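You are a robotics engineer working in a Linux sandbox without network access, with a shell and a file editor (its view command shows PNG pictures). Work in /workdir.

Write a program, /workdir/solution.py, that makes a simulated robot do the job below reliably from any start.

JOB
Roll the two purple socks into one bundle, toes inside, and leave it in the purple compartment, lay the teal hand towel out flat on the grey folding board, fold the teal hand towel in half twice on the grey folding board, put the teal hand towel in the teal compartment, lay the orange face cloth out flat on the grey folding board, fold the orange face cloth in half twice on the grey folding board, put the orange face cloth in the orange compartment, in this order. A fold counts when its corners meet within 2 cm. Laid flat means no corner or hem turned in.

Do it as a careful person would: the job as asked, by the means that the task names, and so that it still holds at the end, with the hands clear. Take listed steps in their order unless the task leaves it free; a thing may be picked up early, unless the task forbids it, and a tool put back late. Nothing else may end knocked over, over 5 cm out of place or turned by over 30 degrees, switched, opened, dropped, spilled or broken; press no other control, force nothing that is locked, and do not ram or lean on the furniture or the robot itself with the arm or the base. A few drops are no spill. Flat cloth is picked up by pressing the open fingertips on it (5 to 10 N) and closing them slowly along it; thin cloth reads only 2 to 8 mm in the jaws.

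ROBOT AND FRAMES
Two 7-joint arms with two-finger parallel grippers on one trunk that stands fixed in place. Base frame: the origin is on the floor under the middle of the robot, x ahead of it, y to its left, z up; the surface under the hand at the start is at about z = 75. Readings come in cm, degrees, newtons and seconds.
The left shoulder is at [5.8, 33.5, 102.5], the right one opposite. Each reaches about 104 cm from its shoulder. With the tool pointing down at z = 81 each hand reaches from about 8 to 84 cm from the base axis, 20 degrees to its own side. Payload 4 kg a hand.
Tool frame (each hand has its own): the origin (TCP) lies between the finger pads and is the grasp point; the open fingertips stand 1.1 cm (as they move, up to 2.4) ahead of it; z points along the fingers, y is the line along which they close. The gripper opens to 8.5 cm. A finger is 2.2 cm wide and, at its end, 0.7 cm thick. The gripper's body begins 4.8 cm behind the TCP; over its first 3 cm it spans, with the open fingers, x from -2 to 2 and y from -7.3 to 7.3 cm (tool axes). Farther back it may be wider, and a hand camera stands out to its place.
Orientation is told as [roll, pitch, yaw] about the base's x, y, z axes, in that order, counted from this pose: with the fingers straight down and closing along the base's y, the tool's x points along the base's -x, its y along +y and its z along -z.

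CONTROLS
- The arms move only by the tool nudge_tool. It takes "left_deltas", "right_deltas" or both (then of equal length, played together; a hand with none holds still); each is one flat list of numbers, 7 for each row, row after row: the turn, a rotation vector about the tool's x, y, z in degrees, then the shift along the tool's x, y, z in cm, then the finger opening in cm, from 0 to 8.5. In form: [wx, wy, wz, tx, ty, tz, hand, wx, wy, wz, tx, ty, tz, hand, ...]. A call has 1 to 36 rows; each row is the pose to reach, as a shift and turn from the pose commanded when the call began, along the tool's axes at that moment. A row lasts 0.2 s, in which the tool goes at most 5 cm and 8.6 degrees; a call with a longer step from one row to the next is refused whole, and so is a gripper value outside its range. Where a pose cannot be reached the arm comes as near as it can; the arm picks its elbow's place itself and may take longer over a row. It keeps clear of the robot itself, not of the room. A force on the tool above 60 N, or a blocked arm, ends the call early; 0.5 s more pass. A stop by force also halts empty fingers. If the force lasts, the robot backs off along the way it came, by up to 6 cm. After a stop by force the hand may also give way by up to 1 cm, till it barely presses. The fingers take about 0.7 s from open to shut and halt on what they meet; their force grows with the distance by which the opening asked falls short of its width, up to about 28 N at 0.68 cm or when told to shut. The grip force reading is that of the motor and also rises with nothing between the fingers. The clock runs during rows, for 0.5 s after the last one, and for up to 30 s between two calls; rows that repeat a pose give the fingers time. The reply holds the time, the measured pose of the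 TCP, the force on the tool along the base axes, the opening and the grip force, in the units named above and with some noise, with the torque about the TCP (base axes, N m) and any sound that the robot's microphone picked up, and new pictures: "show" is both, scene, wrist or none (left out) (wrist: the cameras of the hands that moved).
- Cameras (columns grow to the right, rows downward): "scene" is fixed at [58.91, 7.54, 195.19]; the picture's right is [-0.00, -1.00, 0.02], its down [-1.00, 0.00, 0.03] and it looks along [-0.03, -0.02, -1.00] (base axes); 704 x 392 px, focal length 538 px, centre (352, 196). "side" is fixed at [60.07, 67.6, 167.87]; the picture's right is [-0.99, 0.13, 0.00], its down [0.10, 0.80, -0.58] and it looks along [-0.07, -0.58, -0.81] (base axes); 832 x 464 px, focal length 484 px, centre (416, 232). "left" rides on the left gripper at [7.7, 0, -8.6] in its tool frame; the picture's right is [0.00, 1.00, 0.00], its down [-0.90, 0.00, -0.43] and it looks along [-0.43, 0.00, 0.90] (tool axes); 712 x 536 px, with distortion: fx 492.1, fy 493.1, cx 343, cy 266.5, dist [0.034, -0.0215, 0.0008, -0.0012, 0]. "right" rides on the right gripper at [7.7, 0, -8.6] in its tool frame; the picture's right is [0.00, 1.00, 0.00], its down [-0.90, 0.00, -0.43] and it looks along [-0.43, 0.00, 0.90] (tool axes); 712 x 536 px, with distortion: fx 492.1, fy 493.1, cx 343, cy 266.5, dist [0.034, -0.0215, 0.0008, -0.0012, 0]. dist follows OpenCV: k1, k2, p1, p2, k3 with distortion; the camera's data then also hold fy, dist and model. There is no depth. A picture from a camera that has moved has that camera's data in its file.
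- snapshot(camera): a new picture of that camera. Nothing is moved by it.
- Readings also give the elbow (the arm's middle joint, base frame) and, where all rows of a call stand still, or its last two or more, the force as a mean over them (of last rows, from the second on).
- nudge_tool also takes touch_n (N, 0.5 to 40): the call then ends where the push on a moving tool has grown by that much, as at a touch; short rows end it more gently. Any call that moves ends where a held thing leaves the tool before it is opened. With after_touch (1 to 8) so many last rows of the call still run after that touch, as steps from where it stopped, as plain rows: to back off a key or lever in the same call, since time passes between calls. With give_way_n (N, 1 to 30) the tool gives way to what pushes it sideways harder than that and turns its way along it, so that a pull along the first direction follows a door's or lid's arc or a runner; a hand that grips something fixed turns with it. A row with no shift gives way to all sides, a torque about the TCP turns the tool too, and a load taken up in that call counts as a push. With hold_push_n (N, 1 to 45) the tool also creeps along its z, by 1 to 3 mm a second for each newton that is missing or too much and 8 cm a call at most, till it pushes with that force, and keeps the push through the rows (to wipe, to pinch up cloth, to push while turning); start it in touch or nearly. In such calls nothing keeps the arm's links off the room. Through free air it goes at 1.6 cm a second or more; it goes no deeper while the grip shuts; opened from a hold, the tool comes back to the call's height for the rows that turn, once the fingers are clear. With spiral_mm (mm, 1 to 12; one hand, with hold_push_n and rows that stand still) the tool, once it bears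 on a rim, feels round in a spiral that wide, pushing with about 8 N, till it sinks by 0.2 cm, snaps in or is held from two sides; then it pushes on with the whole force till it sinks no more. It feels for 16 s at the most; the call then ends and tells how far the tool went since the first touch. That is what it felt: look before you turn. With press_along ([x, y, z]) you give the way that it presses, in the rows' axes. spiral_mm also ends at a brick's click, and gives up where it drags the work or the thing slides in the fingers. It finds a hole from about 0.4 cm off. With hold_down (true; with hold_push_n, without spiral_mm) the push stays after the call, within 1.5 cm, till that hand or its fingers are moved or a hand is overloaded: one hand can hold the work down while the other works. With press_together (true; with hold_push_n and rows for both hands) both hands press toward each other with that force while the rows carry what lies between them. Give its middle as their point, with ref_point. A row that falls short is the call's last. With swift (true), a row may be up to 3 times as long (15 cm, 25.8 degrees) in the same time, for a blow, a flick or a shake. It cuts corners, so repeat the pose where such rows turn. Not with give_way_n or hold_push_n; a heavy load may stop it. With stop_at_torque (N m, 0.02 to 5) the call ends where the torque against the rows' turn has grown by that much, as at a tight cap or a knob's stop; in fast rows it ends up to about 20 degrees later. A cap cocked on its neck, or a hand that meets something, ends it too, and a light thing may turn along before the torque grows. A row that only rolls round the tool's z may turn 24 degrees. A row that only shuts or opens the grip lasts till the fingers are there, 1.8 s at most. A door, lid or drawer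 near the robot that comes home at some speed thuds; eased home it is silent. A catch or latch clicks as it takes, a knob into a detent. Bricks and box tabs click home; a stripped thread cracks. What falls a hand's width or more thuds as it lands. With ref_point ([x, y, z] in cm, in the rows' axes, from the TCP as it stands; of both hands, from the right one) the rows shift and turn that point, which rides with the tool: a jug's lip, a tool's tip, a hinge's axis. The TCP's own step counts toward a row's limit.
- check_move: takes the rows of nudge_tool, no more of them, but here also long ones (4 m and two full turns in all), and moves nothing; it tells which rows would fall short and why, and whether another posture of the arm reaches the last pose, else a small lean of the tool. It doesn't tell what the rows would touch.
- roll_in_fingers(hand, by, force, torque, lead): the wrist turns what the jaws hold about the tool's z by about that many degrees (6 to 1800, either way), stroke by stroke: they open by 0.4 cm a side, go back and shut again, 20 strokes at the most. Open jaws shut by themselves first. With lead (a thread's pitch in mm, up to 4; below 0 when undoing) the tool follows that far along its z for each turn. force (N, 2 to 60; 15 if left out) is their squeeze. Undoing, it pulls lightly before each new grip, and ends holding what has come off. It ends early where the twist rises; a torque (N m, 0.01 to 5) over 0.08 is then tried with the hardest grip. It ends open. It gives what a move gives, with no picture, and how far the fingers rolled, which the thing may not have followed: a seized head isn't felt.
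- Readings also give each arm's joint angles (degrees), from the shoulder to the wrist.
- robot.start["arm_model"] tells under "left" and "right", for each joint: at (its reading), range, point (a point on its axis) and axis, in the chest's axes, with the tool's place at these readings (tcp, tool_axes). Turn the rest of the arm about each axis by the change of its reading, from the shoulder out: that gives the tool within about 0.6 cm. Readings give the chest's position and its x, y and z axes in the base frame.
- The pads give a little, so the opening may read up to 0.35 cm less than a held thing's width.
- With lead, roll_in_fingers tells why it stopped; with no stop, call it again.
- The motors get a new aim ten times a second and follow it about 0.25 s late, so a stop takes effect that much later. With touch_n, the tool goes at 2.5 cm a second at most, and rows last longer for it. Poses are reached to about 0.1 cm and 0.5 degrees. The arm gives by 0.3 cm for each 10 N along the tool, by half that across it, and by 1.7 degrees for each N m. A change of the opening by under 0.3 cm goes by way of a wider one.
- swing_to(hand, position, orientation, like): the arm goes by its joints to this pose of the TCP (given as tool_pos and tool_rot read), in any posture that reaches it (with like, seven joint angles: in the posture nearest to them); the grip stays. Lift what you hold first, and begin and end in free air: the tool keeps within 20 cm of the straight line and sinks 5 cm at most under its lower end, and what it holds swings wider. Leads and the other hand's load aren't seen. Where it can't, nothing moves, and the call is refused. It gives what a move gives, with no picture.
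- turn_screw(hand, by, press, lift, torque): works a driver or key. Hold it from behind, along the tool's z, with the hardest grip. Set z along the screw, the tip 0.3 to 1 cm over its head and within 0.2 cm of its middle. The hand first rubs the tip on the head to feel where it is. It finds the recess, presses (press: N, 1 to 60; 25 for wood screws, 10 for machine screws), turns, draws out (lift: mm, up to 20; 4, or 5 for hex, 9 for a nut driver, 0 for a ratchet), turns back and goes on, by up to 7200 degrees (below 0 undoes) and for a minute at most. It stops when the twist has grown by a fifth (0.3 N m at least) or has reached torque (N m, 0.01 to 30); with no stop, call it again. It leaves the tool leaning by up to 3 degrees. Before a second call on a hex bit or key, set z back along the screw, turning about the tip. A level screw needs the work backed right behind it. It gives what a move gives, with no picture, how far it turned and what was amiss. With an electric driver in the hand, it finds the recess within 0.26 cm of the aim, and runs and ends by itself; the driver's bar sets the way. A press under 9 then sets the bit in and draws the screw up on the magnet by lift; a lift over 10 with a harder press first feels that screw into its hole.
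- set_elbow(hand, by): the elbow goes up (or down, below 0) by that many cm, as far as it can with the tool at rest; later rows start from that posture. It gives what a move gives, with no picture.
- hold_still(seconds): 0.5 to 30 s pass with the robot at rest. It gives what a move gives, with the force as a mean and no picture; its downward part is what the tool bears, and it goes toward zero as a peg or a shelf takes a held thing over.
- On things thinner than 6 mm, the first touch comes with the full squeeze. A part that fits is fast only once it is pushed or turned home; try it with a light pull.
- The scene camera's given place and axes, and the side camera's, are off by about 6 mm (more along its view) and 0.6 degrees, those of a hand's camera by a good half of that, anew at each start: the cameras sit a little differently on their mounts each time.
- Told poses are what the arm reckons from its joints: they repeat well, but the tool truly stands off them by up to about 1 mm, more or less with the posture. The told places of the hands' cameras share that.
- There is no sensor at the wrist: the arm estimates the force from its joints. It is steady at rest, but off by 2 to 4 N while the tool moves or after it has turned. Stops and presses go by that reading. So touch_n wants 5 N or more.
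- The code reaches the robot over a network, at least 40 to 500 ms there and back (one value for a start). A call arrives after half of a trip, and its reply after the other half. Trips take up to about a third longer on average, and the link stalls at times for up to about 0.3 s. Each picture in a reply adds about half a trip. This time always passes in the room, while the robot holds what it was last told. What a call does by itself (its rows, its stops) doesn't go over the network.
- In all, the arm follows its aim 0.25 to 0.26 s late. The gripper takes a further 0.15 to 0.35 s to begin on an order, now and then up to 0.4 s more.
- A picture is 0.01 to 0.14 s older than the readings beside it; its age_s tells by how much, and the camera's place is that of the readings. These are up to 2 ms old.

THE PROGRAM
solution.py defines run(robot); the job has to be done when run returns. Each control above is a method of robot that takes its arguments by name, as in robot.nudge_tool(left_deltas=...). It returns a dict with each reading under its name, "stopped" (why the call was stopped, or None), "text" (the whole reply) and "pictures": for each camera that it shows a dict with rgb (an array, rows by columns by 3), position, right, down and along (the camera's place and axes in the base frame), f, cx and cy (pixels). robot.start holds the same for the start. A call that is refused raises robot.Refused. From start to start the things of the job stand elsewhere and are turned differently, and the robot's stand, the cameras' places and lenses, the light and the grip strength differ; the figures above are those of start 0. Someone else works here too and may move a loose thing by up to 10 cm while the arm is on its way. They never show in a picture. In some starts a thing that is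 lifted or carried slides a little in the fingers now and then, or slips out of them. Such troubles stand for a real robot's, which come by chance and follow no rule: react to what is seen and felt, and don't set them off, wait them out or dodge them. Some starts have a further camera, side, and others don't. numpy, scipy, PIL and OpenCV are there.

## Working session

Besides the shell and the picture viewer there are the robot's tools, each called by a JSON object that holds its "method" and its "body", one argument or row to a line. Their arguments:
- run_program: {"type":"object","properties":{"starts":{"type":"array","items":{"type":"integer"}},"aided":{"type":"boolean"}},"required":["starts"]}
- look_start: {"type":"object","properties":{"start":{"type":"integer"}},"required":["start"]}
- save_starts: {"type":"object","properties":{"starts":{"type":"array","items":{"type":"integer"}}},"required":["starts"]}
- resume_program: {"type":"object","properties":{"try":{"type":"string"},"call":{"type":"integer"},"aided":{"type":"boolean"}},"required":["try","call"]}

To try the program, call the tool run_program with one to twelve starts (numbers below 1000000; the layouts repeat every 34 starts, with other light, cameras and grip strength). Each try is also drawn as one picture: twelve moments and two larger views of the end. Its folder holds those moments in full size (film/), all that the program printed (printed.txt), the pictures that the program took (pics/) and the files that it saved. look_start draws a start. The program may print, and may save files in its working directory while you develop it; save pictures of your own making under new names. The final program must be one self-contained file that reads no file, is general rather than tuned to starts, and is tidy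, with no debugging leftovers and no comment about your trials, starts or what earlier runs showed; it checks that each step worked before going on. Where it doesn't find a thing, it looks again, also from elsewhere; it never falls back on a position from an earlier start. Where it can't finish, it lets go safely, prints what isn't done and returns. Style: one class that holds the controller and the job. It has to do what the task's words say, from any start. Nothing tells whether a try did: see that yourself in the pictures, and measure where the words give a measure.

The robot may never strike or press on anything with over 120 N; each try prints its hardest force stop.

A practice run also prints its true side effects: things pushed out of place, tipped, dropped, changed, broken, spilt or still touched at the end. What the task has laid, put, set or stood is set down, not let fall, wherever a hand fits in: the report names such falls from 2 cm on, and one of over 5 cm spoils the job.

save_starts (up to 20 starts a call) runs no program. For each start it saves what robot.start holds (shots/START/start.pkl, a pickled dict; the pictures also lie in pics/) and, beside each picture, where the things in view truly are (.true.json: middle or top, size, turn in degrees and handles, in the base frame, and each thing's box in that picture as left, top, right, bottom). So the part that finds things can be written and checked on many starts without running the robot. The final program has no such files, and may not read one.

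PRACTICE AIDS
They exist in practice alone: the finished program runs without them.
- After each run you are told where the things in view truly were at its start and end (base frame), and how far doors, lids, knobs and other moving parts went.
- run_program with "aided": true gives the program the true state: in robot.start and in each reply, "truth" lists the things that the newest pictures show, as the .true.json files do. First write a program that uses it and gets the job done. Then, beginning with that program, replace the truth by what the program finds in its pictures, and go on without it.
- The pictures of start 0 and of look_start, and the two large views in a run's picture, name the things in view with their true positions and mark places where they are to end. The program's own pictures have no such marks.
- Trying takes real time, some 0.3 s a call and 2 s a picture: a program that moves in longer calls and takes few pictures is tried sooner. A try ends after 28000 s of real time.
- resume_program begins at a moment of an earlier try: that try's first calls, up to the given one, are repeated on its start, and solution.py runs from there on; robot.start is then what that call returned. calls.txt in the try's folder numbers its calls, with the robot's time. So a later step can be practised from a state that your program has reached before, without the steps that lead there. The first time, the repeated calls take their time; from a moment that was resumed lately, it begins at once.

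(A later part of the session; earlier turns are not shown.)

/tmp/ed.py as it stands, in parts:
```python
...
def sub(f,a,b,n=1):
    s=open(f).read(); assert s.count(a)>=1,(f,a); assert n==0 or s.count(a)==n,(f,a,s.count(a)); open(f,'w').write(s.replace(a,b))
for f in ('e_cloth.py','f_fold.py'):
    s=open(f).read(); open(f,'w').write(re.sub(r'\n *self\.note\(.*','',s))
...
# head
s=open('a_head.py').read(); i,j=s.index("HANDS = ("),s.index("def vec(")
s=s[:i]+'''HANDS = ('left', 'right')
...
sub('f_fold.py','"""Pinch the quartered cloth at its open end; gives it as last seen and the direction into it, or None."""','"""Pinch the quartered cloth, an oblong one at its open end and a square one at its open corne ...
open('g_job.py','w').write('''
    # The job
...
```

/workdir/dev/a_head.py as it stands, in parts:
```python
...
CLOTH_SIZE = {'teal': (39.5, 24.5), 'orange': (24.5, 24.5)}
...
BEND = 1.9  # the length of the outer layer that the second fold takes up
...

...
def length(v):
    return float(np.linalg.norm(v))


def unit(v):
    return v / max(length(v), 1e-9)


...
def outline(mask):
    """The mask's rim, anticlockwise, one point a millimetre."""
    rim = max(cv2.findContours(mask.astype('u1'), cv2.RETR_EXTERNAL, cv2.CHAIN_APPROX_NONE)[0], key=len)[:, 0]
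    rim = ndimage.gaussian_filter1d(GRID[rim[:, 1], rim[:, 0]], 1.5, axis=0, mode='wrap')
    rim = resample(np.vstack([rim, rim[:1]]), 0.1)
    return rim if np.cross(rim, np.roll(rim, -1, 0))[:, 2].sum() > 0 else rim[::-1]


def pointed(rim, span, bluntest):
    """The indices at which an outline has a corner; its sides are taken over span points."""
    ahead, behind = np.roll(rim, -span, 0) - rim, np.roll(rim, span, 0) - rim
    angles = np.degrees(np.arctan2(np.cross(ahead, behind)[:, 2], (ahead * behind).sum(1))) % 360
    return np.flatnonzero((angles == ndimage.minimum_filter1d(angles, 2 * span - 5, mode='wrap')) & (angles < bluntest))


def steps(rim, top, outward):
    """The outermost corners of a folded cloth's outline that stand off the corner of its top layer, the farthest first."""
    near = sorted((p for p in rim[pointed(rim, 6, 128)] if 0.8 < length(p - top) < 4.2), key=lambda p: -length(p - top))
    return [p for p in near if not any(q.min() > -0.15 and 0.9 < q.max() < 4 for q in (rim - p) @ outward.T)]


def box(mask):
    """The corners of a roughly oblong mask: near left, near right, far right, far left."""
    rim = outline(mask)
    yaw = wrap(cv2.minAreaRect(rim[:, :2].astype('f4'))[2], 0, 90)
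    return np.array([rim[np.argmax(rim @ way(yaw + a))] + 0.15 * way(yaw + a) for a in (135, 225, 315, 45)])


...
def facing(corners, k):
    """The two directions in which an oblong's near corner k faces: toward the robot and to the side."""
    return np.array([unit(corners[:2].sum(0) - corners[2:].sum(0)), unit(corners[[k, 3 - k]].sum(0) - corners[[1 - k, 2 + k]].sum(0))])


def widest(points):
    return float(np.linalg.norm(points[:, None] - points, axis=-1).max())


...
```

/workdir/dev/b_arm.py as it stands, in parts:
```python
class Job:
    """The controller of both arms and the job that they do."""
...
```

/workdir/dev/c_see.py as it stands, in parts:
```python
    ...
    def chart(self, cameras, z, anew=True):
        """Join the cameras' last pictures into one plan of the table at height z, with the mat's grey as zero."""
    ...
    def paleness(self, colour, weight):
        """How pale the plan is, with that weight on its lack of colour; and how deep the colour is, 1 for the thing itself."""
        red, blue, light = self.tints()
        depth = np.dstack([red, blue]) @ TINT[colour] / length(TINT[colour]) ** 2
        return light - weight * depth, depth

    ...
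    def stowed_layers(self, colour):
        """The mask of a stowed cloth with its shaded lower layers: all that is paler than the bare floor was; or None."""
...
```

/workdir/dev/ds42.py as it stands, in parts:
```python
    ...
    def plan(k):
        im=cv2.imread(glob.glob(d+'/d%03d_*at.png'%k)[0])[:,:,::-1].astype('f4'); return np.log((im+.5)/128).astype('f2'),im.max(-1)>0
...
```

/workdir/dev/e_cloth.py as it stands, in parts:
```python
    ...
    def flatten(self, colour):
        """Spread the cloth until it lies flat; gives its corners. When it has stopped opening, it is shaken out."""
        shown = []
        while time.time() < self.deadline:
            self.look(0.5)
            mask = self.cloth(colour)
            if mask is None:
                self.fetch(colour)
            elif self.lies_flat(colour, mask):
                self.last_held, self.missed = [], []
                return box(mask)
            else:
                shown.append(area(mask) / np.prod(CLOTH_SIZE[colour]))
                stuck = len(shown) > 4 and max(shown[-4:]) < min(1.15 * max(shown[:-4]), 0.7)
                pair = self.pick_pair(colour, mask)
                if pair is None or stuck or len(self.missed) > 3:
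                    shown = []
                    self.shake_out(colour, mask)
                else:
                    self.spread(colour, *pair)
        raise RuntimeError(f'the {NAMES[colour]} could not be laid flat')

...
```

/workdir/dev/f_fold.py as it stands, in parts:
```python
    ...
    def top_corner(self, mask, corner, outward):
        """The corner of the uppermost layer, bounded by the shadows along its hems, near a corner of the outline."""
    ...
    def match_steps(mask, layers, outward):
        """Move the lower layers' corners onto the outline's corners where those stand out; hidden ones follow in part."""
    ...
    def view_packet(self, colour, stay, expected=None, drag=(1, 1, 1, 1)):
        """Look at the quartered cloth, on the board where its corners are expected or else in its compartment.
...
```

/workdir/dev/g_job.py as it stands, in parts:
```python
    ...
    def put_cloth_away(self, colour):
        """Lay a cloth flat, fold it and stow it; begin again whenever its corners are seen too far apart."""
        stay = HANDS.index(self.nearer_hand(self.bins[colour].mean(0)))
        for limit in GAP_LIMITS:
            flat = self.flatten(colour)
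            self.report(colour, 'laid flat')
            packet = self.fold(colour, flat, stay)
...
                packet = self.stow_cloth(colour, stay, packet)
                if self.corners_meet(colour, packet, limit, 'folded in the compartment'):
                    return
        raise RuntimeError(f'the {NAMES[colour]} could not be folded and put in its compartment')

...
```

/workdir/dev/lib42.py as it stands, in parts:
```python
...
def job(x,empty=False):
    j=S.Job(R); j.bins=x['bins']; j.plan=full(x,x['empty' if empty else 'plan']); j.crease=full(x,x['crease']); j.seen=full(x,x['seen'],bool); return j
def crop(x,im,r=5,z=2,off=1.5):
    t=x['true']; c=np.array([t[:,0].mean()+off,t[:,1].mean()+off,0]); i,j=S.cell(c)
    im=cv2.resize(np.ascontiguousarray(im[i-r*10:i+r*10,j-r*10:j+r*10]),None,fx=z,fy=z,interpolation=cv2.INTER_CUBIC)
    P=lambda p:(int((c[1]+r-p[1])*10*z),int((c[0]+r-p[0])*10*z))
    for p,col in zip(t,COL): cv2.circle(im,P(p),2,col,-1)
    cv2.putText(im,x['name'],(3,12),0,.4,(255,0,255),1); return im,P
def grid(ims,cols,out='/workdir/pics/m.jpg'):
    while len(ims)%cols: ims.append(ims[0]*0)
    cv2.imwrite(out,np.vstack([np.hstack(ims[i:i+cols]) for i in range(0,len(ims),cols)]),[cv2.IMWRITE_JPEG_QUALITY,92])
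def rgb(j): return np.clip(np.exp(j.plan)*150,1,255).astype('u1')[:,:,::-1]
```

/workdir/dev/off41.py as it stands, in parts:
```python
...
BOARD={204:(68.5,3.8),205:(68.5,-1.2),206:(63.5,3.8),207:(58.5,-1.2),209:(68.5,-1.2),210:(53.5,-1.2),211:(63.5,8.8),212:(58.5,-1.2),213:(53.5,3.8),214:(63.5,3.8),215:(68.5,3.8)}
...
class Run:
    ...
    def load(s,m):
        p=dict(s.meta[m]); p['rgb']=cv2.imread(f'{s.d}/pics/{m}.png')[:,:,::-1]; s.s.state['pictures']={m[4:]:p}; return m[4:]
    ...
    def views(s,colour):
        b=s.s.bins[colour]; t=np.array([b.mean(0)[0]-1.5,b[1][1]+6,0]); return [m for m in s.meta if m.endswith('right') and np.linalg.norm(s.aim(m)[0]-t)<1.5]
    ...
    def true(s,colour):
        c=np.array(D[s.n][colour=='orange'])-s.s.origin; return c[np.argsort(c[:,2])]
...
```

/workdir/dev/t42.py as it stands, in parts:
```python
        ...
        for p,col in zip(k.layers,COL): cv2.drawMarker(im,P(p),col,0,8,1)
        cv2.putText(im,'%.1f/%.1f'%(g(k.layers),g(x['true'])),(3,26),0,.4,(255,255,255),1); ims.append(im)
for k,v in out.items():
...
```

```bash
cd /workdir; python3 - <<'EOF'
import numpy as np
T={216:([[71.0,-46.9,78.1],[70.8,-48.1,76.9],[70.8,-48.1,76.3],[70.6,-46.9,76.0]],[[53.1,-34.9,77.0],[53.3,-34.4,76.5],[53.0,-33.4,75.9],[53.0,-33.5,77.7]]),
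217:([[64.6,-52.3,77.4],[65.4,-52.9,76.8],[66.3,-53.2,76.4],[64.5,-51.7,76.1]],[[49.3,-12.5,76.5],[49.5,-13.6,77.3],[50.2,-14.1,77.3],[50.0,-12.4,78.9]]),
218:([[55.7,-47.4,78.0],[55.9,-48.3,77.0],[56.5,-48.3,76.5],[55.5,-47.8,76.3]],[[37.2,-34.3,77.1],[37.1,-34.3,76.5],[37.1,-33.1,75.9],[37.1,-33.2,78.4]]),
219:([[66.0,-48.3,77.3],[66.3,-47.5,78.1],[65.7,-47.0,75.9],[66.0,-48.2,76.6]],[[47.2,-35.2,77.1],[47.5,-35.2,76.6],[47.5,-34.5,75.9],[47.7,-34.4,78.4]]),
220:([[66.4,-49.4,76.4],[65.7,-47.8,75.9],[66.1,-48.0,77.8],[65.5,-48.8,76.4]],[[48.0,-33.9,75.9],[48.3,-33.6,77.7],[47.6,-34.7,76.9],[47.5,-34.8,76.1]]),
222:([[53.9,-41.9,77.9],[54.8,-43.2,77.1],[55.7,-43.3,76.5],[54.6,-42.4,76.2]],[[38.4,-30.1,77.4],[38.4,-28.8,78.7],[39.7,-29.5,75.9],[39.2,-29.6,76.2]]),
223:([[63.1,-34.3,75.9],[63.6,-36.7,76.4],[63.8,-36.9,76.9],[63.5,-35.3,77.9]],[[48.3,-25.7,76.6],[47.5,-25.6,76.1],[49.7,-25.2,75.9],[47.6,-23.9,77.9]]),
225:([[63.9,-47.3,76.4],[63.5,-46.4,75.9],[63.3,-45.5,78.1],[63.9,-46.8,77.9]],)}
for k,v in T.items():
    print(k,[(round(float(np.linalg.norm(np.array(c)[:,None,:2]-np.array(c)[:,:2],axis=-1).max()),2),round(float(np.linalg.norm(np.array(c)[:,None]-np.array(c),axis=-1).max()),2)) for c in v])
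EOF
ls runs/042_start216 runs/042_start216/film; python3 - <<'EOF'
import cv2,glob,numpy as np
ims=[]
for s in range(216,226):
    f=sorted(glob.glob(f'/workdir/runs/042_start{s}/pics/*right*.png'))
    print(s,len(f),f[-1][-20:])
    im=cv2.resize(cv2.imread(f[-1]),(356,268)); cv2.putText(im,str(s),(4,18),0,.6,(255,0,255),2); ims.append(im)
cv2.imwrite('/workdir/pics/m.jpg',np.vstack([np.hstack(ims[:5]),np.hstack(ims[5:])]))
EOF
```

```text
216 [(1.22, 2.17), (1.5, 1.86)]
217 [(2.34, 2.36), (1.84, 2.5)]
218 [(1.2, 1.92), (1.2, 2.5)]
219 [(1.33, 2.33), (0.94, 2.51)]
220 [(1.75, 2.0), (1.44, 2.15)]
222 [(2.28, 2.68), (1.48, 3.17)]
223 [(2.69, 2.87), (2.47, 3.18)]
225 [(1.9, 2.55)]
runs/042_start216:
calls.txt
film
film.png
pics
printed.txt
solution.py

runs/042_start216/film:
00_0s.png
01_25s.png
02_44s.png
03_82s.png
04_109s.png
05_142s.png
06_197s.png
07_245s.png
08_315s.png
09_416s.png
10_523s.png
11_643s.png
216 56 6/pics/245_right.png
217 129 7/pics/634_right.png
218 63 8/pics/268_right.png
219 59 9/pics/256_right.png
220 131 0/pics/590_right.png
221 136 1/pics/581_right.png
222 71 2/pics/308_right.png
223 123 3/pics/529_right.png
224 128 4/pics/574_right.png
225 137 5/pics/590_right.png
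```

View /workdir/pics/m.jpg

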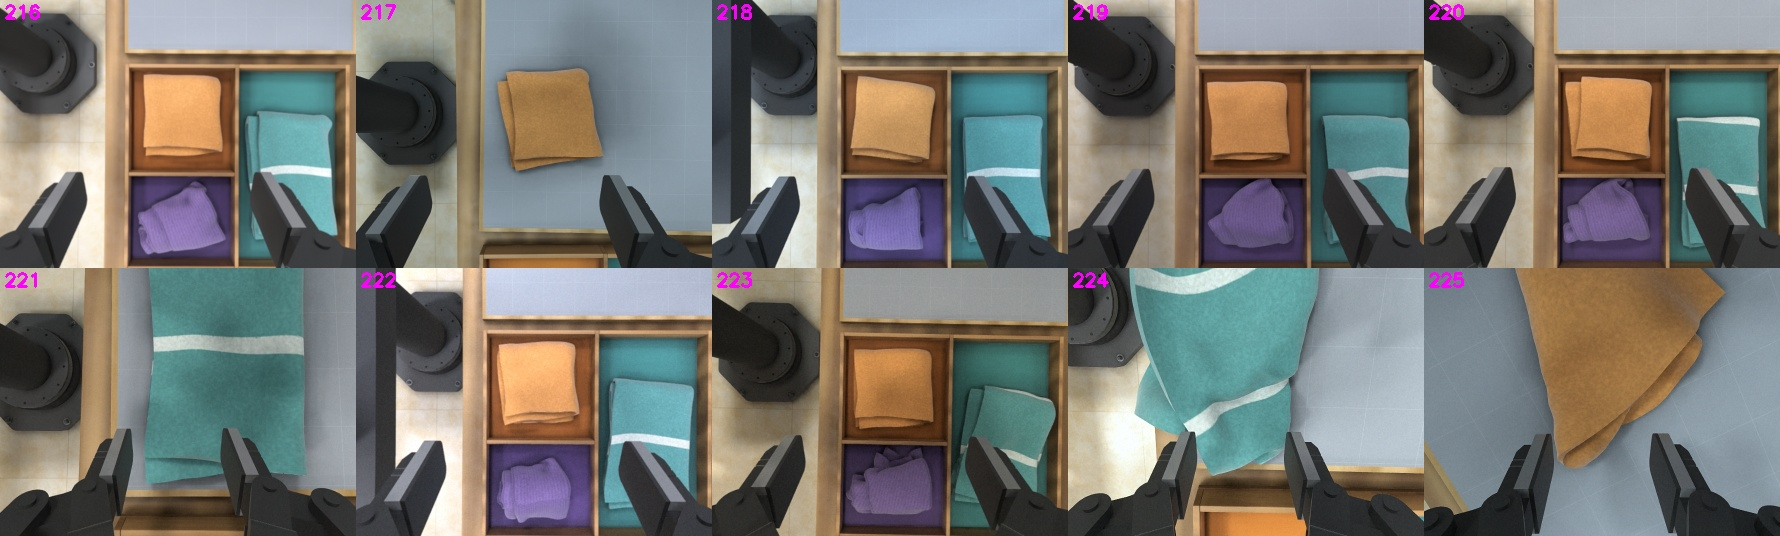

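```bash
cd /workdir/dev; grep -l "d42.pkl','wb'\|d42.pkl\", *\"wb" *.py; for f in $(grep -l "d42.pkl','wb'" *.py); do cat $f; done; cat x2.py | head -60; sed -n 1,200p c_see.py | grep -n "def " ; tail -12 ../runs/042_start217/calls.txt | cut -c1-150
```

```text
ds42.py
from off41 import *
import pickle
data=[]
for n in D:
  r=Run(n); j=r.s
  for colour in ('teal','orange'):
    Vw=r.views(colour); empty=Vw[0]
    j.chart([r.load(empty)],S.FLOOR+1.5); e=j.plan.astype('f2')[:,740:]
    j.chart([r.load(Vw[-1])],S.FLOOR+1.5)
    data.append(dict(name=f'{n}{colour[0]}',colour=colour,col=740,stowed=True,empty=e,plan=j.plan.astype('f2')[:,740:],crease=j.crease.astype('f2')[:,740:],seen=j.seen[:,740:],true=r.true(colour),bins=j.bins,est=None,prev=None))
for d in sorted(glob.glob('../runs/040_start*')):
    R=[json.loads(l) for l in open(d+'/data.jsonl')]; empty=None; prev=None
    def plan(k):
        im=cv2.imread(glob.glob(d+'/d%03d_*at.png'%k)[0])[:,:,::-1].astype('f4'); return np.log((im+.5)/128).astype('f2'),im.max(-1)>0
    for i,x in enumerate(R):
        if x['tag']=='at':
            last=x
            if x['stage']=='stow' and R[i-1]['stage']!='stow': empty=x
        if x['tag']=='flat': prev=None
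        if x['tag'] in('stowed','packet') and x['est'] and x['true']:
            p,seen=plan(last['k']); t=np.array(x['true'][0]['c'])[x['order']][[1,2,3,0]]; st=x['tag']=='stowed'
            data.append(dict(name=d[-3:]+x['what'][0]+str(x['k']),colour=x['what'],col=last['col'],stowed=st,empty=plan(empty['k'])[0] if st else None,plan=p,seen=seen,crease=(cv2.imread(d+'/c%03d.png'%last['k'],0)/100).astype('f2'),true=t,bins=j.bins,est=np.array(x['est']),prev=prev,stage=x['stage'],stow=x['P']['stow'],stroked=R[i-2]['tag']=='stroke'))
            if st: assert empty['col']==last['col']
            prev=len(data)-1
pickle.dump(data,open('d42.pkl','wb')); print(len(data))
PK = {108: np.array([[-15.2, -0.8, 0.0], [-16.2, -19.1, 0.0], [-4.6, -20.1, 0.0], [-2.6, -1.1, 0.0]]),
      105: np.array([[-15.0, -0.3, 0.0], [-15.0, -20.0, 0.0], [-4.1, -20.1, 0.0], [-2.5, -0.7, 0.0]]),
      112: np.array([[-14.4, 0.1, 0.0], [-14.7, -20.2, 0.0], [-2.1, -19.3, 0.0], [-2.2, -0.2, 0.0]])}
def grip2(point, inward, upright, depth, thickness, steepest, n, lag):
    widths = np.linspace(depth + 0.9, thickness, n)
    leans = [tilt(heading(inward), min(np.degrees(np.arcsin(thickness / (w + 0.7))), steepest)) for w in widths]
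    tips = [depth * inward - w / 2 * lean @ inward for w, lean in zip(widths, leans)]
    places = [tip - (tip_ahead(w) + tip_ahead(widths[0])) / 2 * lean @ upright[:, 2] for tip, w, lean in zip(tips, widths, leans)]
    closing = [(places[np.clip(k - lag, 0, n - 1)] - places[0], leans[np.clip(k - lag, 0, n - 1)] @ leans[0].T, widths[k] if k < n else 0) for k in range(1, n + max(lag, 1))]
    return Grip(at(point + tips[0], 0.25), leans[0] @ upright, widths[0], closing)
def experiment(s):
    P = dict(start=108, n=12, lag=0, push=7.5, thick=1.0, cant=17, depth=7.2, height=2.8, pics=0, parts=(99,), pre=0, prez=1.55, after=[], hang=0, last=0, phi=45, aside=0, straight=0, more=0, low=0); P.update(W); print(W, file=open('res.txt', 'a'))
    if not P['pics']:
        s.viewer = lambda *a: None; s.finish = lambda: None
        def snap(tag, up=0):
            if tag in ('close', 'end', 'pushed'): s.call('snapshot', camera='right'); s.report(tag)
        s.snap = snap
    s.aim(PK[P['start']])
    a, n = facing(s.packet, 1); s.inward = -(np.sin(np.radians(P['phi'])) * a + np.cos(np.radians(P['phi'])) * n); layers = s.c0 * [1, 1, 0]; middle = layers.mean(0)
    s.edge = middle + np.min((layers - middle) @ s.inward) * s.inward - P['aside'] * a
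    if P['phi'] == 90: s.edge = s.edge + P['aside'] * (a - n)
    if P['phi'] == 270: s.edge = s.packet[2] + P['aside'] * unit(s.packet[3] - s.packet[2]); s.far = s.packet[1]
    if P['phi'] == 180: s.edge = s.packet[0] + P['aside'] * unit(s.packet[3] - s.packet[0]); s.far = s.packet[1]
    grip = grip2(s.edge, s.inward, attitude(wrap(heading(s.inward) - 90, -75, 180)), P['depth'], P['thick'], P['cant'], P['n'], P['lag'])
    if P['pre']:
        w = grip.width; cant = np.degrees(np.arcsin((P['prez'] - 0.15) / (w + 0.7))); up = attitude(heading(s.inward) - 90)
        p, r = s.fit('right', at(grip.tip, 0.15), tilt(heading(s.inward), cant) @ up, w); d = P['pre'] * s.inward
        s.travel({'right': (p + 7 * UP, r, w)}); grip = grip._replace(tip=grip.tip + d); q, rq = s.fit('right', grip.tip, grip.axes, w)
        s.move({'right': [(p + 2 * UP,), (p + 0.9 * UP,), (p + 0.3 * UP,), (p,), ()] + [(p + k / 8 * d,) for k in range(1, 9)] + [((p + d + q) / 2, tilt(heading(s.inward), (cant + 6) / 2) @ up), (q + 0.2 * UP, rq)]}, step=3)
        s.move({'right': [()] * 4}, hold_push_n=P['push']); s.snap('close')
    else: s.press(grip, P['push'])
    s.close(grip, P['parts'], P['push']); lift_lay(s, P); s.open_up()
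    for kind, beyond, *more in P['after']: globals()[kind](s, beyond, *more)
def vpush(s, beyond, w=2.2, lean=0):
    h, inward = 'right', s.inward; c = true_corners(s) * [1, 1, 0]; m = c.mean(0); d = (c - m) @ inward
    axes = tilt(heading(inward), lean) @ attitude(wrap(heading(inward), -150, 180)); off = (w / 2 - 1.1) * inward
    a, b = (s.fit(h, at(m + k * inward + off, 0.12), axes, w)[0] for k in (d.min() - 1.5, d.max() + beyond))
    s.travel({h: (a + 6 * UP, axes, w)})
    s.move({h: [(a + 1.5 * UP,), (a + 0.4 * UP,), (a,), ()]}, step=3); s.move({h: [(b,), (), (), ()]}, step=0.35); s.snap('pushed')
    s.move({h: [(b - 2.5 * inward,)]}, step=0.5); s.move({h: [(b - 3.5 * inward + 6 * UP,), (), ()]}, step=3); s.snap('end')
def lift_lay(s, P):
    h, height = 'right', P['height']; spot, axes = at(s.tip(h), 0), s.rot(h); tail = getattr(s, 'far', s.packet[3]) - spot; tail = (tail @ s.inward) * s.inward if P['straight'] else tail; hang = length(tail) + P['more']
    if P['low']:
        s.move({h: [s.fit(h, at(spot + d * s.inward, z), axes) for d, z in ((0, 3), (0.5, P['low']), (-4, P['low']), (-5, height))] + [()]}, step=1.5); return
    T = lambda a: tilt(heading(s.inward), -a) @ axes; a, b = P['hang'], P['last']
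    pose = lambda f, z, a: (over(at(spot + f * tail, z), T(a), 0), T(a))
    s.move({h: [pose(0.02, 0.25 * hang, 0), pose(0.2, 0.6 * hang, 0.5 * a), pose(0.5, 0.9 * hang, a), pose(0.6, hang + 5, a), ()]}, step=2.3)
    s.move({h: [pose(*k) for k in ((1, hang + 5, a), (1, hang + 0.5, a), (0.5, 0.75 * hang, a), (0.22, 0.42 * hang + 1, a), (0.06, height + 1.3, (a + b) / 2), (0, height, b))] + [()]}, step=2)
3:    def camera(self, name, corrected=True):
13:    def remounted(place, axes, error):
16:    def sample(self, name, points, corrected=True):
37:    def chart(self, cameras, z, anew=True):
51:    def tints(self):
55:    def coloured(self, colour):
70:    def eye(self, hand, target, height):
81:    def park(self, hand):
84:    def look(self, z, targets=(vec(-2, 18), vec(-2, -18)), height=39.0):
90:    def look_at(self, hand, target, z, height=36.0, anew=True):
97:    def need_pictures(self, cameras):
104:    def moved(self, hands, colour, mask):
115:    def survey(self):
130:    def spot_board(self):
157:    def balance(self, name):
166:    def touch_board(self):
178:    def mat_edges(self, hand):
196:    def calibrate(self):
562 1589.2 s nudge_tool
563 1593.1 s nudge_tool
564 1595.8 s nudge_tool
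565 1599.2 s nudge_tool
566 1600.9 s nudge_tool
567 1603.1 s nudge_tool
568 1606.5 s nudge_tool
569 1608.3 s nudge_tool
570 1610.4 s nudge_tool
571 1613.8 s nudge_tool
572 1615.6 s nudge_tool
573 1617.9 s nudge_tool
```

```bash
cd /workdir/dev; cat off41.py | cut -c1-260
```

```text
import sys,json,glob,os,io,contextlib; sys.path.insert(0,'/workdir')
import numpy as np, cv2, solution as S
with contextlib.redirect_stdout(io.StringIO()): from ends41 import D
BOARD={204:(68.5,3.8),205:(68.5,-1.2),206:(63.5,3.8),207:(58.5,-1.2),209:(68.5,-1.2),210:(53.5,-1.2),211:(63.5,8.8),212:(58.5,-1.2),213:(53.5,3.8),214:(63.5,3.8),215:(68.5,3.8)}
def rect(u,v,a,b): return np.array([(u-a/2,v+b/2,0),(u-a/2,v-b/2,0),(u+a/2,v-b/2,0),(u+a/2,v+b/2,0)])
class Run:
    def __init__(s,n):
        s.n=n; s.d=f'/workdir/runs/041_start{n}'
        class R: start={}
        s.s=j=S.Job(R); j.origin=np.array([*BOARD[n],76.2]); j.bins={'teal':rect(7.6,-40.3,16.6,30.8),'orange':rect(-9.6,-33.1,16.6,16.3),'purple':rect(-9.6,-48.8,16.6,13.9)}
        s.meta={os.path.basename(f)[:-5]:json.load(open(f)) for f in sorted(glob.glob(s.d+'/pics/*.json'))}
        k=sorted(m for m in s.meta if m.endswith('left'))[2][:3]
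        for h in S.HANDS: s.load(k+'_'+h); j.balance(h)
    def load(s,m):
        p=dict(s.meta[m]); p['rgb']=cv2.imread(f'{s.d}/pics/{m}.png')[:,:,::-1]; s.s.state['pictures']={m[4:]:p}; return m[4:]
    def aim(s,m):
        p=s.meta[m]; o=np.array(p['position'])-s.s.origin; a=np.array(p['along']); return o-a*o[2]/a[2],o[2]
    def views(s,colour):
        b=s.s.bins[colour]; t=np.array([b.mean(0)[0]-1.5,b[1][1]+6,0]); return [m for m in s.meta if m.endswith('right') and np.linalg.norm(s.aim(m)[0]-t)<1.5]
    def crop(s,m,z,c,ru,rv,zoom=2,marks=()):
        s.s.chart([s.load(m)],z); im=(np.clip(np.exp(s.s.plan)*150,1,255)*s.s.seen[...,None]).astype('u1')[:,:,::-1]
        i,j=S.cell(np.array(c)); im=cv2.copyMakeBorder(im,200,200,200,200,0)[i+200-int(ru*10):i+200+int(ru*10),j+200-int(rv*10):j+200+int(rv*10)]
        im=cv2.resize(im,None,fx=zoom,fy=zoom,interpolation=cv2.INTER_CUBIC)
        for p,col in marks: cv2.circle(im,(int((c[1]+rv-p[1])*10*zoom),int((c[0]+ru-p[0])*10*zoom)),3,col,-1)
        cv2.putText(im,f'{s.n} {m}',(3,14),0,.5,(0,255,255),1); return im
    def true(s,colour):
        c=np.array(D[s.n][colour=='orange'])-s.s.origin; return c[np.argsort(c[:,2])]
COL=[(255,0,0),(0,255,0),(0,255,255),(0,0,255)]
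def grid(ims,cols,out='/workdir/pics/m.jpg'):
    while len(ims)%cols: ims.append(ims[0]*0)
    cv2.imwrite(out,np.vstack([np.hstack(ims[i:i+cols]) for i in range(0,len(ims),cols)]),[cv2.IMWRITE_JPEG_QUALITY,92])
if __name__=='__main__':
    ims=[]
    for n in D:
        r=Run(n); T,O=r.views('teal'),r.views('orange'); print(n,[t[:3] for t in T],[t[:3] for t in O]); t=r.true('teal'); c=[t[:,0].mean()+2.5,t[:,1].mean()+2.5,0]
        ims+=[r.crop(m,0.8,c,6,6,3,list(zip(t,COL))) for m in (T[-1],O[-1])]
    grid(ims,4)
```

```bash
cd /workdir/dev; cat > ds45.py <<'EOF'
import off41 as O
from off41 import *
import pickle
from multiprocessing import Pool
T={216:([[71.0,-46.9,78.1],[70.8,-48.1,76.9],[70.8,-48.1,76.3],[70.6,-46.9,76.0]],[[53.1,-34.9,77.0],[53.3,-34.4,76.5],[53.0,-33.4,75.9],[53.0,-33.5,77.7]]),
217:([[64.6,-52.3,77.4],[65.4,-52.9,76.8],[66.3,-53.2,76.4],[64.5,-51.7,76.1]],),
218:([[55.7,-47.4,78.0],[55.9,-48.3,77.0],[56.5,-48.3,76.5],[55.5,-47.8,76.3]],[[37.2,-34.3,77.1],[37.1,-34.3,76.5],[37.1,-33.1,75.9],[37.1,-33.2,78.4]]),
219:([[66.0,-48.3,77.3],[66.3,-47.5,78.1],[65.7,-47.0,75.9],[66.0,-48.2,76.6]],[[47.2,-35.2,77.1],[47.5,-35.2,76.6],[47.5,-34.5,75.9],[47.7,-34.4,78.4]]),
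220:([[66.4,-49.4,76.4],[65.7,-47.8,75.9],[66.1,-48.0,77.8],[65.5,-48.8,76.4]],[[48.0,-33.9,75.9],[48.3,-33.6,77.7],[47.6,-34.7,76.9],[47.5,-34.8,76.1]]),
222:([[53.9,-41.9,77.9],[54.8,-43.2,77.1],[55.7,-43.3,76.5],[54.6,-42.4,76.2]],[[38.4,-30.1,77.4],[38.4,-28.8,78.7],[39.7,-29.5,75.9],[39.2,-29.6,76.2]]),
223:([[63.1,-34.3,75.9],[63.6,-36.7,76.4],[63.8,-36.9,76.9],[63.5,-35.3,77.9]],[[48.3,-25.7,76.6],[47.5,-25.6,76.1],[49.7,-25.2,75.9],[47.6,-23.9,77.9]]),
225:([[63.9,-47.3,76.4],[63.5,-46.4,75.9],[63.3,-45.5,78.1],[63.9,-46.8,77.9]],)}
O.D.update(T); O.BOARD.update({216:(68.5,3.8),217:(63.5,-1.2),218:(53.5,3.8),219:(63.5,3.8),220:(63.5,3.8),222:(53.5,8.8),223:(63.5,13.8),225:(63.5,3.8)})
src=open('off41.py').read().replace('041_start','042_start').split("if __name__")[0].split('def rect')[1]; exec('def rect'+src,O.__dict__)
def one(n):
  r=O.Run(n); j=r.s; out=[]
  for colour in ('teal','orange')[:len(T[n])]:
    Vw=r.views(colour); j.chart([r.load(Vw[0])],S.FLOOR+1.5); e=j.plan.astype('f2')[:,740:]
    j.chart([r.load(Vw[-1])],S.FLOOR+1.5); print(n,colour,[v[:3] for v in Vw])
    out.append(dict(name=f'{n}{colour[0]}',colour=colour,col=740,stowed=True,empty=e,plan=j.plan.astype('f2')[:,740:],crease=j.crease.astype('f2')[:,740:],seen=j.seen[:,740:],true=r.true(colour),bins=j.bins,est=None,prev=None))
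  return out
data=sum(Pool(4).map(one,T),[]); pickle.dump(data,open('d45.pkl','wb'))
import lib42 as L
ims=[]
for x in data:
    j=L.job(x); c=x['colour']; j.view_compartment=lambda *a:None; j.bare=L.job(x,True).paleness(c,2.0)[0]; k=j.view_packet(c,1)
    im,P=L.crop(x,L.rgb(j),4,3,1)
    for p in S.outline(j.stowed_layers(c))[::2]: cv2.circle(im,P(p),0,(255,255,255),-1)
    for p,col in zip(k.layers,L.COL): cv2.drawMarker(im,P(p),col,0,8,1)
    cv2.putText(im,'%.1f/%.1f'%(S.widest(k.layers),S.widest(x['true']*[1,1,0])),(3,26),0,.4,(255,255,255),1); ims.append(im)
L.grid(ims,5)
EOF
timeout 120 python3 ds45.py
```

```text
217 teal ['169', '183']
220 teal ['245', '255', '258', '405', '417']
220 orange ['581', '590']
219 teal ['165', '175']
219 orange ['246', '256']
222 teal ['203', '213']
222 orange ['299', '308']
216 teal ['156', '167']
216 orange ['235', '245']
225 teal ['451', '464', '467']
218 teal ['169', '183', '186']
218 orange ['259', '268']
223 teal ['168', '182', '185', '415', '428', '431', '434']
223 orange ['520', '529']
```

View /workdir/pics/m.jpg

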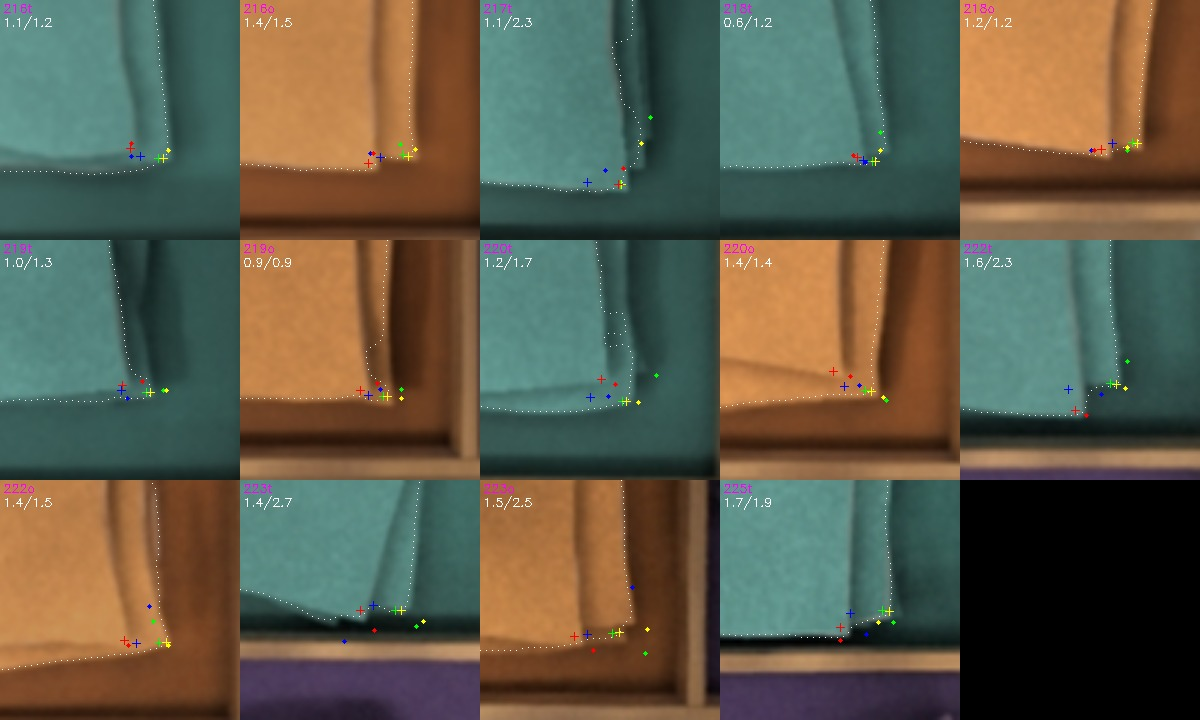

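```bash
cd /workdir/dev; cat > t46.py <<'EOF'
from lib42 import *
import itertools
from multiprocessing import Pool
data=[x for x in data if x['stowed'] and not(x.get('stow')=='corner' and x['colour']=='teal')]+pickle.load(open('d45.pkl','rb'))
def prep(i):
    x=data[i]; j=job(x); c=x['colour']; j.bare=job(x,True).paleness(c,2.0)[0]; m=j.stowed_layers(c)
    rim=S.outline(m); bx=S.box(m); out=S.facing(bx,1); d=S.unit(out.sum(0)); corner=rim[np.argmax(rim@d)]
    return dict(m=m,rim=rim,bx=bx,out=out,corner=corner,top=j.top_corner(m,corner,d))
P=Pool(4).map(prep,range(len(data))); S_outline=S.outline
for blunt,a,off in itertools.product((128,142),(None,.35,.5),(0,.5)):
    def steps(rim,top,outward):
        near=sorted((p for p in rim[S.pointed(rim,6,blunt)] if .8<S.length(p-top)<4.2),key=lambda p:-S.length(p-top))
        return [p for p in near if not ((((rim-p)@outward.T).min(1)>-.15)&(np.abs(((rim-p)@outward.T).max(1)-2.45)<1.55)).any()]
    S.steps=steps; res={}
    for x,p in zip(data,P):
        o,top,rim=p['out'],p['top'],p['rim']; S.outline=lambda m:rim
        cor=p['corner']
        if a: near=rim[np.linalg.norm(rim-top,axis=1)<3.5]; cor=near[np.argmax(near@(a*o[0]+o[1]))]
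        outer=max([cor,*steps(rim,top,o)],key=lambda q:q@o[1])
        L=S.Job.match_steps(p['m'],top+(o@(outer-top)*S.FAN)@o,o); L[1]-=off*o[0]
        sheet=np.sum((L[[0,-1]]-p['bx'][[0,3]].mean(0))@o[1])+S.BEND; L[0]-=np.clip(.7*(sheet-S.CLOTH_SIZE[x['colour']][0]),0,2.5)*o[1]
        res.setdefault(x['colour'],[]).append((S.widest(L),S.widest(x['true']*[1,1,0])))
    print(blunt,a,off)
    for c,v in res.items():
        v.sort(); print('   ',c,'r %.2f'%np.corrcoef(v,rowvar=False)[0,1],'good',sum(t<2 for e,t in v),'|',' '.join('%.2f%s'%(e,'X'*int(t>=2)) for e,t in v[:18]))
EOF
timeout 150 python3 t46.py
```

```text
128 None 0
    teal r 0.65 good 18 | 0.60 0.92 0.95 0.97 1.13 1.14X 1.14 1.22 1.31 1.36 1.36X 1.38 1.48 1.63X 1.64X 1.70 1.77 1.82
    orange r 0.60 good 17 | 0.93 1.00 1.07X 1.23 1.29 1.30 1.30 1.35 1.37 1.39 1.40 1.42 1.42 1.49 1.50X 1.53X 1.55 1.56X
128 None 0.5
    teal r 0.67 good 18 | 0.60 0.92 0.95 0.97 1.13 1.14 1.22 1.23X 1.31 1.36 1.36X 1.38 1.58 1.64X 1.77 1.78 1.82 1.83
    orange r 0.60 good 17 | 0.93 1.12X 1.16 1.30 1.30 1.33 1.35 1.38 1.39 1.41 1.41 1.42 1.42 1.49 1.50X 1.55 1.56X 1.69X
128 0.35 0
    teal r 0.67 good 18 | 0.92 0.95 0.96 0.97 1.22 1.23 1.31 1.36X 1.36 1.38 1.48 1.50 1.57X 1.63X 1.64X 1.70 1.77 1.82
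    orange r 0.70 good 17 | 0.93 1.00 1.23 1.28X 1.29 1.30 1.30 1.35 1.37 1.39 1.40 1.42 1.42 1.49 1.55 1.56X 1.68 1.69X
128 0.35 0.5
    teal r 0.69 good 18 | 0.92 0.95 0.97 1.14 1.22 1.23 1.32 1.36 1.38 1.41X 1.55 1.63X 1.64 1.64X 1.78 1.79 1.82 1.83
    orange r 0.71 good 17 | 0.93 1.22 1.30 1.30 1.33 1.39 1.40 1.42 1.42 1.46 1.46 1.48 1.53 1.55 1.56X 1.57X 1.70X 1.77
128 0.5 0
    teal r 0.67 good 18 | 0.92 0.95 0.96 0.97 1.22 1.22 1.31 1.36X 1.36 1.38 1.48 1.50 1.57X 1.63X 1.64X 1.70 1.77 1.82
    orange r 0.67 good 17 | 0.93 1.00 1.07X 1.23 1.29 1.30 1.30 1.35 1.37 1.39 1.40 1.42 1.42 1.49 1.55 1.56X 1.68 1.69X
128 0.5 0.5
    teal r 0.68 good 18 | 0.92 0.95 0.97 1.14 1.22 1.22 1.32 1.36 1.38 1.41X 1.55 1.63X 1.64 1.64X 1.77 1.78 1.82 1.83
    orange r 0.66 good 17 | 0.93 1.17X 1.22 1.30 1.30 1.33 1.39 1.40 1.41 1.42 1.42 1.43 1.46 1.53 1.55 1.56X 1.69X 1.73
142 None 0
    teal r 0.69 good 18 | 0.60 0.92 0.95 0.97 1.21 1.22 1.31 1.36 1.36X 1.38 1.48 1.50 1.60X 1.63X 1.64X 1.70 1.77 1.82
    orange r 0.75 good 17 | 0.93 1.00 1.23 1.29 1.30 1.30 1.35 1.37 1.39 1.40 1.42 1.42 1.49 1.55 1.56X 1.68 1.69X 1.78X
142 None 0.5
    teal r 0.71 good 18 | 0.60 0.92 0.95 0.97 1.21 1.22 1.31 1.36 1.36X 1.38 1.55 1.58 1.64X 1.66X 1.77 1.78 1.82 1.83
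    orange r 0.75 good 17 | 0.93 1.16 1.30 1.30 1.33 1.35 1.38 1.39 1.41 1.41 1.42 1.42 1.49 1.55 1.56X 1.69X 1.73 1.82X
142 0.35 0
    teal r 0.69 good 18 | 0.92 0.95 0.96 0.97 1.21 1.23 1.31 1.36X 1.36 1.38 1.48 1.50 1.60X 1.63X 1.64X 1.70 1.77 1.82
    orange r 0.75 good 17 | 0.93 1.00 1.23 1.29 1.30 1.30 1.35 1.37 1.39 1.40 1.42 1.42 1.49 1.55 1.56X 1.68 1.69X 1.79
142 0.35 0.5
    teal r 0.71 good 18 | 0.92 0.95 0.97 1.14 1.21 1.23 1.32 1.36 1.38 1.41X 1.55 1.64 1.64X 1.66X 1.78 1.79 1.82 1.83
    orange r 0.74 good 17 | 0.93 1.22 1.30 1.30 1.33 1.39 1.40 1.42 1.42 1.46 1.46 1.48 1.53 1.55 1.56X 1.70X 1.77 1.82X
142 0.5 0
    teal r 0.69 good 18 | 0.92 0.95 0.96 0.97 1.21 1.22 1.31 1.36X 1.36 1.38 1.48 1.50 1.60X 1.63X 1.64X 1.70 1.77 1.82
    orange r 0.75 good 17 | 0.93 1.00 1.23 1.29 1.30 1.30 1.35 1.37 1.39 1.40 1.42 1.42 1.49 1.55 1.56X 1.68 1.69X 1.79
142 0.5 0.5
    teal r 0.71 good 18 | 0.92 0.95 0.97 1.14 1.21 1.22 1.32 1.36 1.38 1.41X 1.55 1.64 1.64X 1.66X 1.77 1.78 1.82 1.83
    orange r 0.74 good 17 | 0.93 1.22 1.30 1.30 1.33 1.39 1.40 1.41 1.42 1.42 1.43 1.46 1.53 1.55 1.56X 1.69X 1.73 1.82X
```

```bash
cd /workdir/dev; python3 - <<'EOF'
exec(open('/tmp/ed.py').read().split("for f in ('e_cloth")[0])
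sub('a_head.py','pointed(rim, 6, 128)','pointed(rim, 6, 142)',1)
sub('a_head.py','(1.55, 1.55, 1.6, 1.6, 1.7, 1.7, 1.8, 1.9, 2.0, 2.0)','(1.5, 1.5, 1.5, 1.55, 1.55, 1.6, 1.7, 1.8, 1.9, 2.0)',1)
sub('a_head.py','PATIENCE = 6900','PATIENCE = 24000',1)
sub('g_job.py','limit + 0.3','limit + 0.45',1)
sub('e_cloth.py',"could not be laid flat')","could not be laid flat in time')",1)
EOF
sh final.sh; (timeout 100 python3 -u t_fake5.py 2 > /tmp/fake.txt 2>&1 &) ; timeout 120 python3 t42.py all | grep -A1 False; cat /tmp/fake.txt; awk 'length>140' ../solution.py; diff old/final_C.py ../solution.py; grep -n "open(\|pickle\|imwrite\|truth\|#" ../solution.py | cut -c1-150; wc -l ../solution.py
```

```text
('teal', False) r 0.91 bias [0.1  0.37 0.5  0.09 0.2  0.22] sd [0.33 0.21 0.45 0.47 0.48 0.42]
  0.8/1.1 0.9/1.1 0.9/1.0 0.9/1.1 0.9/1.0 0.9/1.2 0.9/1.2 1.0/1.1 1.0/1.0 1.0/0.7 1.0/0.7 1.0/0.9 1.1/1.2 1.1/1.2 1.1/1.2 1.1/1.2 1.1/1.0 1.2/1.4 1.2/1.1 1.2/1.4 1.2/0.9 1.2/1.0 1.3/1.2 1.3/1.4 1.3/1.4 1.3/1.0 1.3/1.0 1.3/0.7 1.4/1.4 1.4/1.2 1.4/1.5 1.4/1.5 1.5/1.7 1.6/1.6 1.6/1.6 1.6/1.8 1.6/1.5 1.6/1.8 1.7/1.5 1.7/1.6 1.7/2.0 1.8/1.9 1.8/1.9 1.8/2.0 1.8/1.9 1.9/1.7 1.9/1.7 1.9/2.4 1.9/1.9 2.0/1.9 2.0/1.9 2.0/2.2 2.1/2.2 2.1/2.4 2.2/1.5 2.2/1.3 2.2/2.4 2.3/2.3 2.4/2.1 2.5/2.5 2.5/2.6 2.5/2.5 2.6/2.7 2.6/2.9 2.6/2.7 3.6/3.5
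('orange', False) r 0.89 bias [-0.07  0.31  0.   -0.09  0.52  0.16] sd [0.28 0.38 0.78 0.41 0.97 0.33]
  1.1/1.7 1.2/1.7 1.3/1.5 1.3/1.5 1.3/1.5 1.4/1.5 1.5/1.6 1.5/1.6 1.6/1.7 1.6/1.5 1.6/1.7 1.7/1.4 1.7/1.4 1.7/1.4 1.7/1.5 1.7/1.9 1.7/1.4 1.9/1.5 1.9/1.6 2.2/2.6 3.0/3.2 3.5/3.9
   52 s, purple socks: laid on each other
   81 s, purple socks: rolled up
  105 s, purple socks: in the compartment
  133 s, teal hand towel: laid flat
  206 s, teal hand towel: folded twice, corners 0.24 cm apart
  241 s, teal hand towel: folded in the compartment, corners 0.34 cm apart
  267 s, orange face cloth: laid flat
  338 s, orange face cloth: folded twice, corners 0.29 cm apart
  368 s, orange face cloth: folded in the compartment, corners 0.13 cm apart
370.2000000000004
42,43c42,43
< GAP_LIMITS = (1.55, 1.55, 1.6, 1.6, 1.7, 1.7, 1.8, 1.9, 2.0, 2.0)  # the widest gap between corners that each attempt may leave
< PATIENCE = 6900  # seconds of real time after which no cloth is spread out anew
---
> GAP_LIMITS = (1.5, 1.5, 1.5, 1.55, 1.55, 1.6, 1.7, 1.8, 1.9, 2.0)  # the widest gap between corners that each attempt may leave
> PATIENCE = 24000  # seconds of real time after which no cloth is spread out anew
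172c172
<     near = sorted((p for p in rim[pointed(rim, 6, 128)] if 0.8 < length(p - top) < 4.2), key=lambda p: -length(p - top))
---
>     near = sorted((p for p in rim[pointed(rim, 6, 142)] if 0.8 < length(p - top) < 4.2), key=lambda p: -length(p - top))
1044c1044
<         raise RuntimeError(f'the {NAMES[colour]} could not be laid flat')
---
>         raise RuntimeError(f'the {NAMES[colour]} could not be laid flat in time')
1351c1351
<             if self.corners_meet(colour, packet, min(limit + 0.3, 2.0), 'folded twice'):
---
>             if self.corners_meet(colour, packet, min(limit + 0.45, 2.0), 'folded twice'):
23:# Balls (x, y, z, radius) in the tool's frame that enclose the hand and the wrist.
26:MAT = (18.5, 21.45)  # half the size of the board's grey mat
27:BACK = 19.6  # the hands keep this side of the wall behind the board
28:FLOOR = -0.7  # height of the compartments' floors
31:# Log of red and of blue over green, and by how much each thing is paler than the floor of its compartment.
35:# A quartered cloth's layers, the lowest first: their shares in a stroke on top, and how they slide when it is carried.
39:# How far each layer lies, toward the robot and to the side, on the way from the top's corner to the outermost one.
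41:BEND = 1.9  # the length of the outer layer that the second fold takes up
42:GAP_LIMITS = (1.5, 1.5, 1.5, 1.55, 1.55, 1.6, 1.7, 1.8, 1.9, 2.0)  # the widest gap between corners that each attempt may leave
43:PATIENCE = 24000  # seconds of real time after which no cloth is spread out anew
45:# The plan: a picture of the table from above, in cells of a millimetre.
217:    # Arms
408:    # Pictures
520:    # Finding the board and the compartments
726:    # Socks
854:    # Laying a cloth flat
1061:    # Folding
1276:    # Putting a cloth away
1327:    # The job
1382 ../solution.py
```

```bash
cd /workdir; python3 - <<'EOF'
import cv2,glob,numpy as np
ims=[]
for s in (216,218,219,220):
    f=sorted(glob.glob(f'/workdir/runs/042_start{s}/film/*.png'))
    for k in (5,6,11):
        im=cv2.imread(f[k]); im=cv2.resize(im,(520,int(520*im.shape[0]/im.shape[1]))); cv2.putText(im,f'{s} {f[k][-12:]}',(4,18),0,.5,(255,0,255),2); ims.append(im)
h=min(i.shape[0] for i in ims); ims=[i[:h] for i in ims]
cv2.imwrite('/workdir/pics/m2.jpg',np.vstack([np.hstack(ims[i:i+3]) for i in range(0,12,3)]))
EOF
```

```text
(no output)
```

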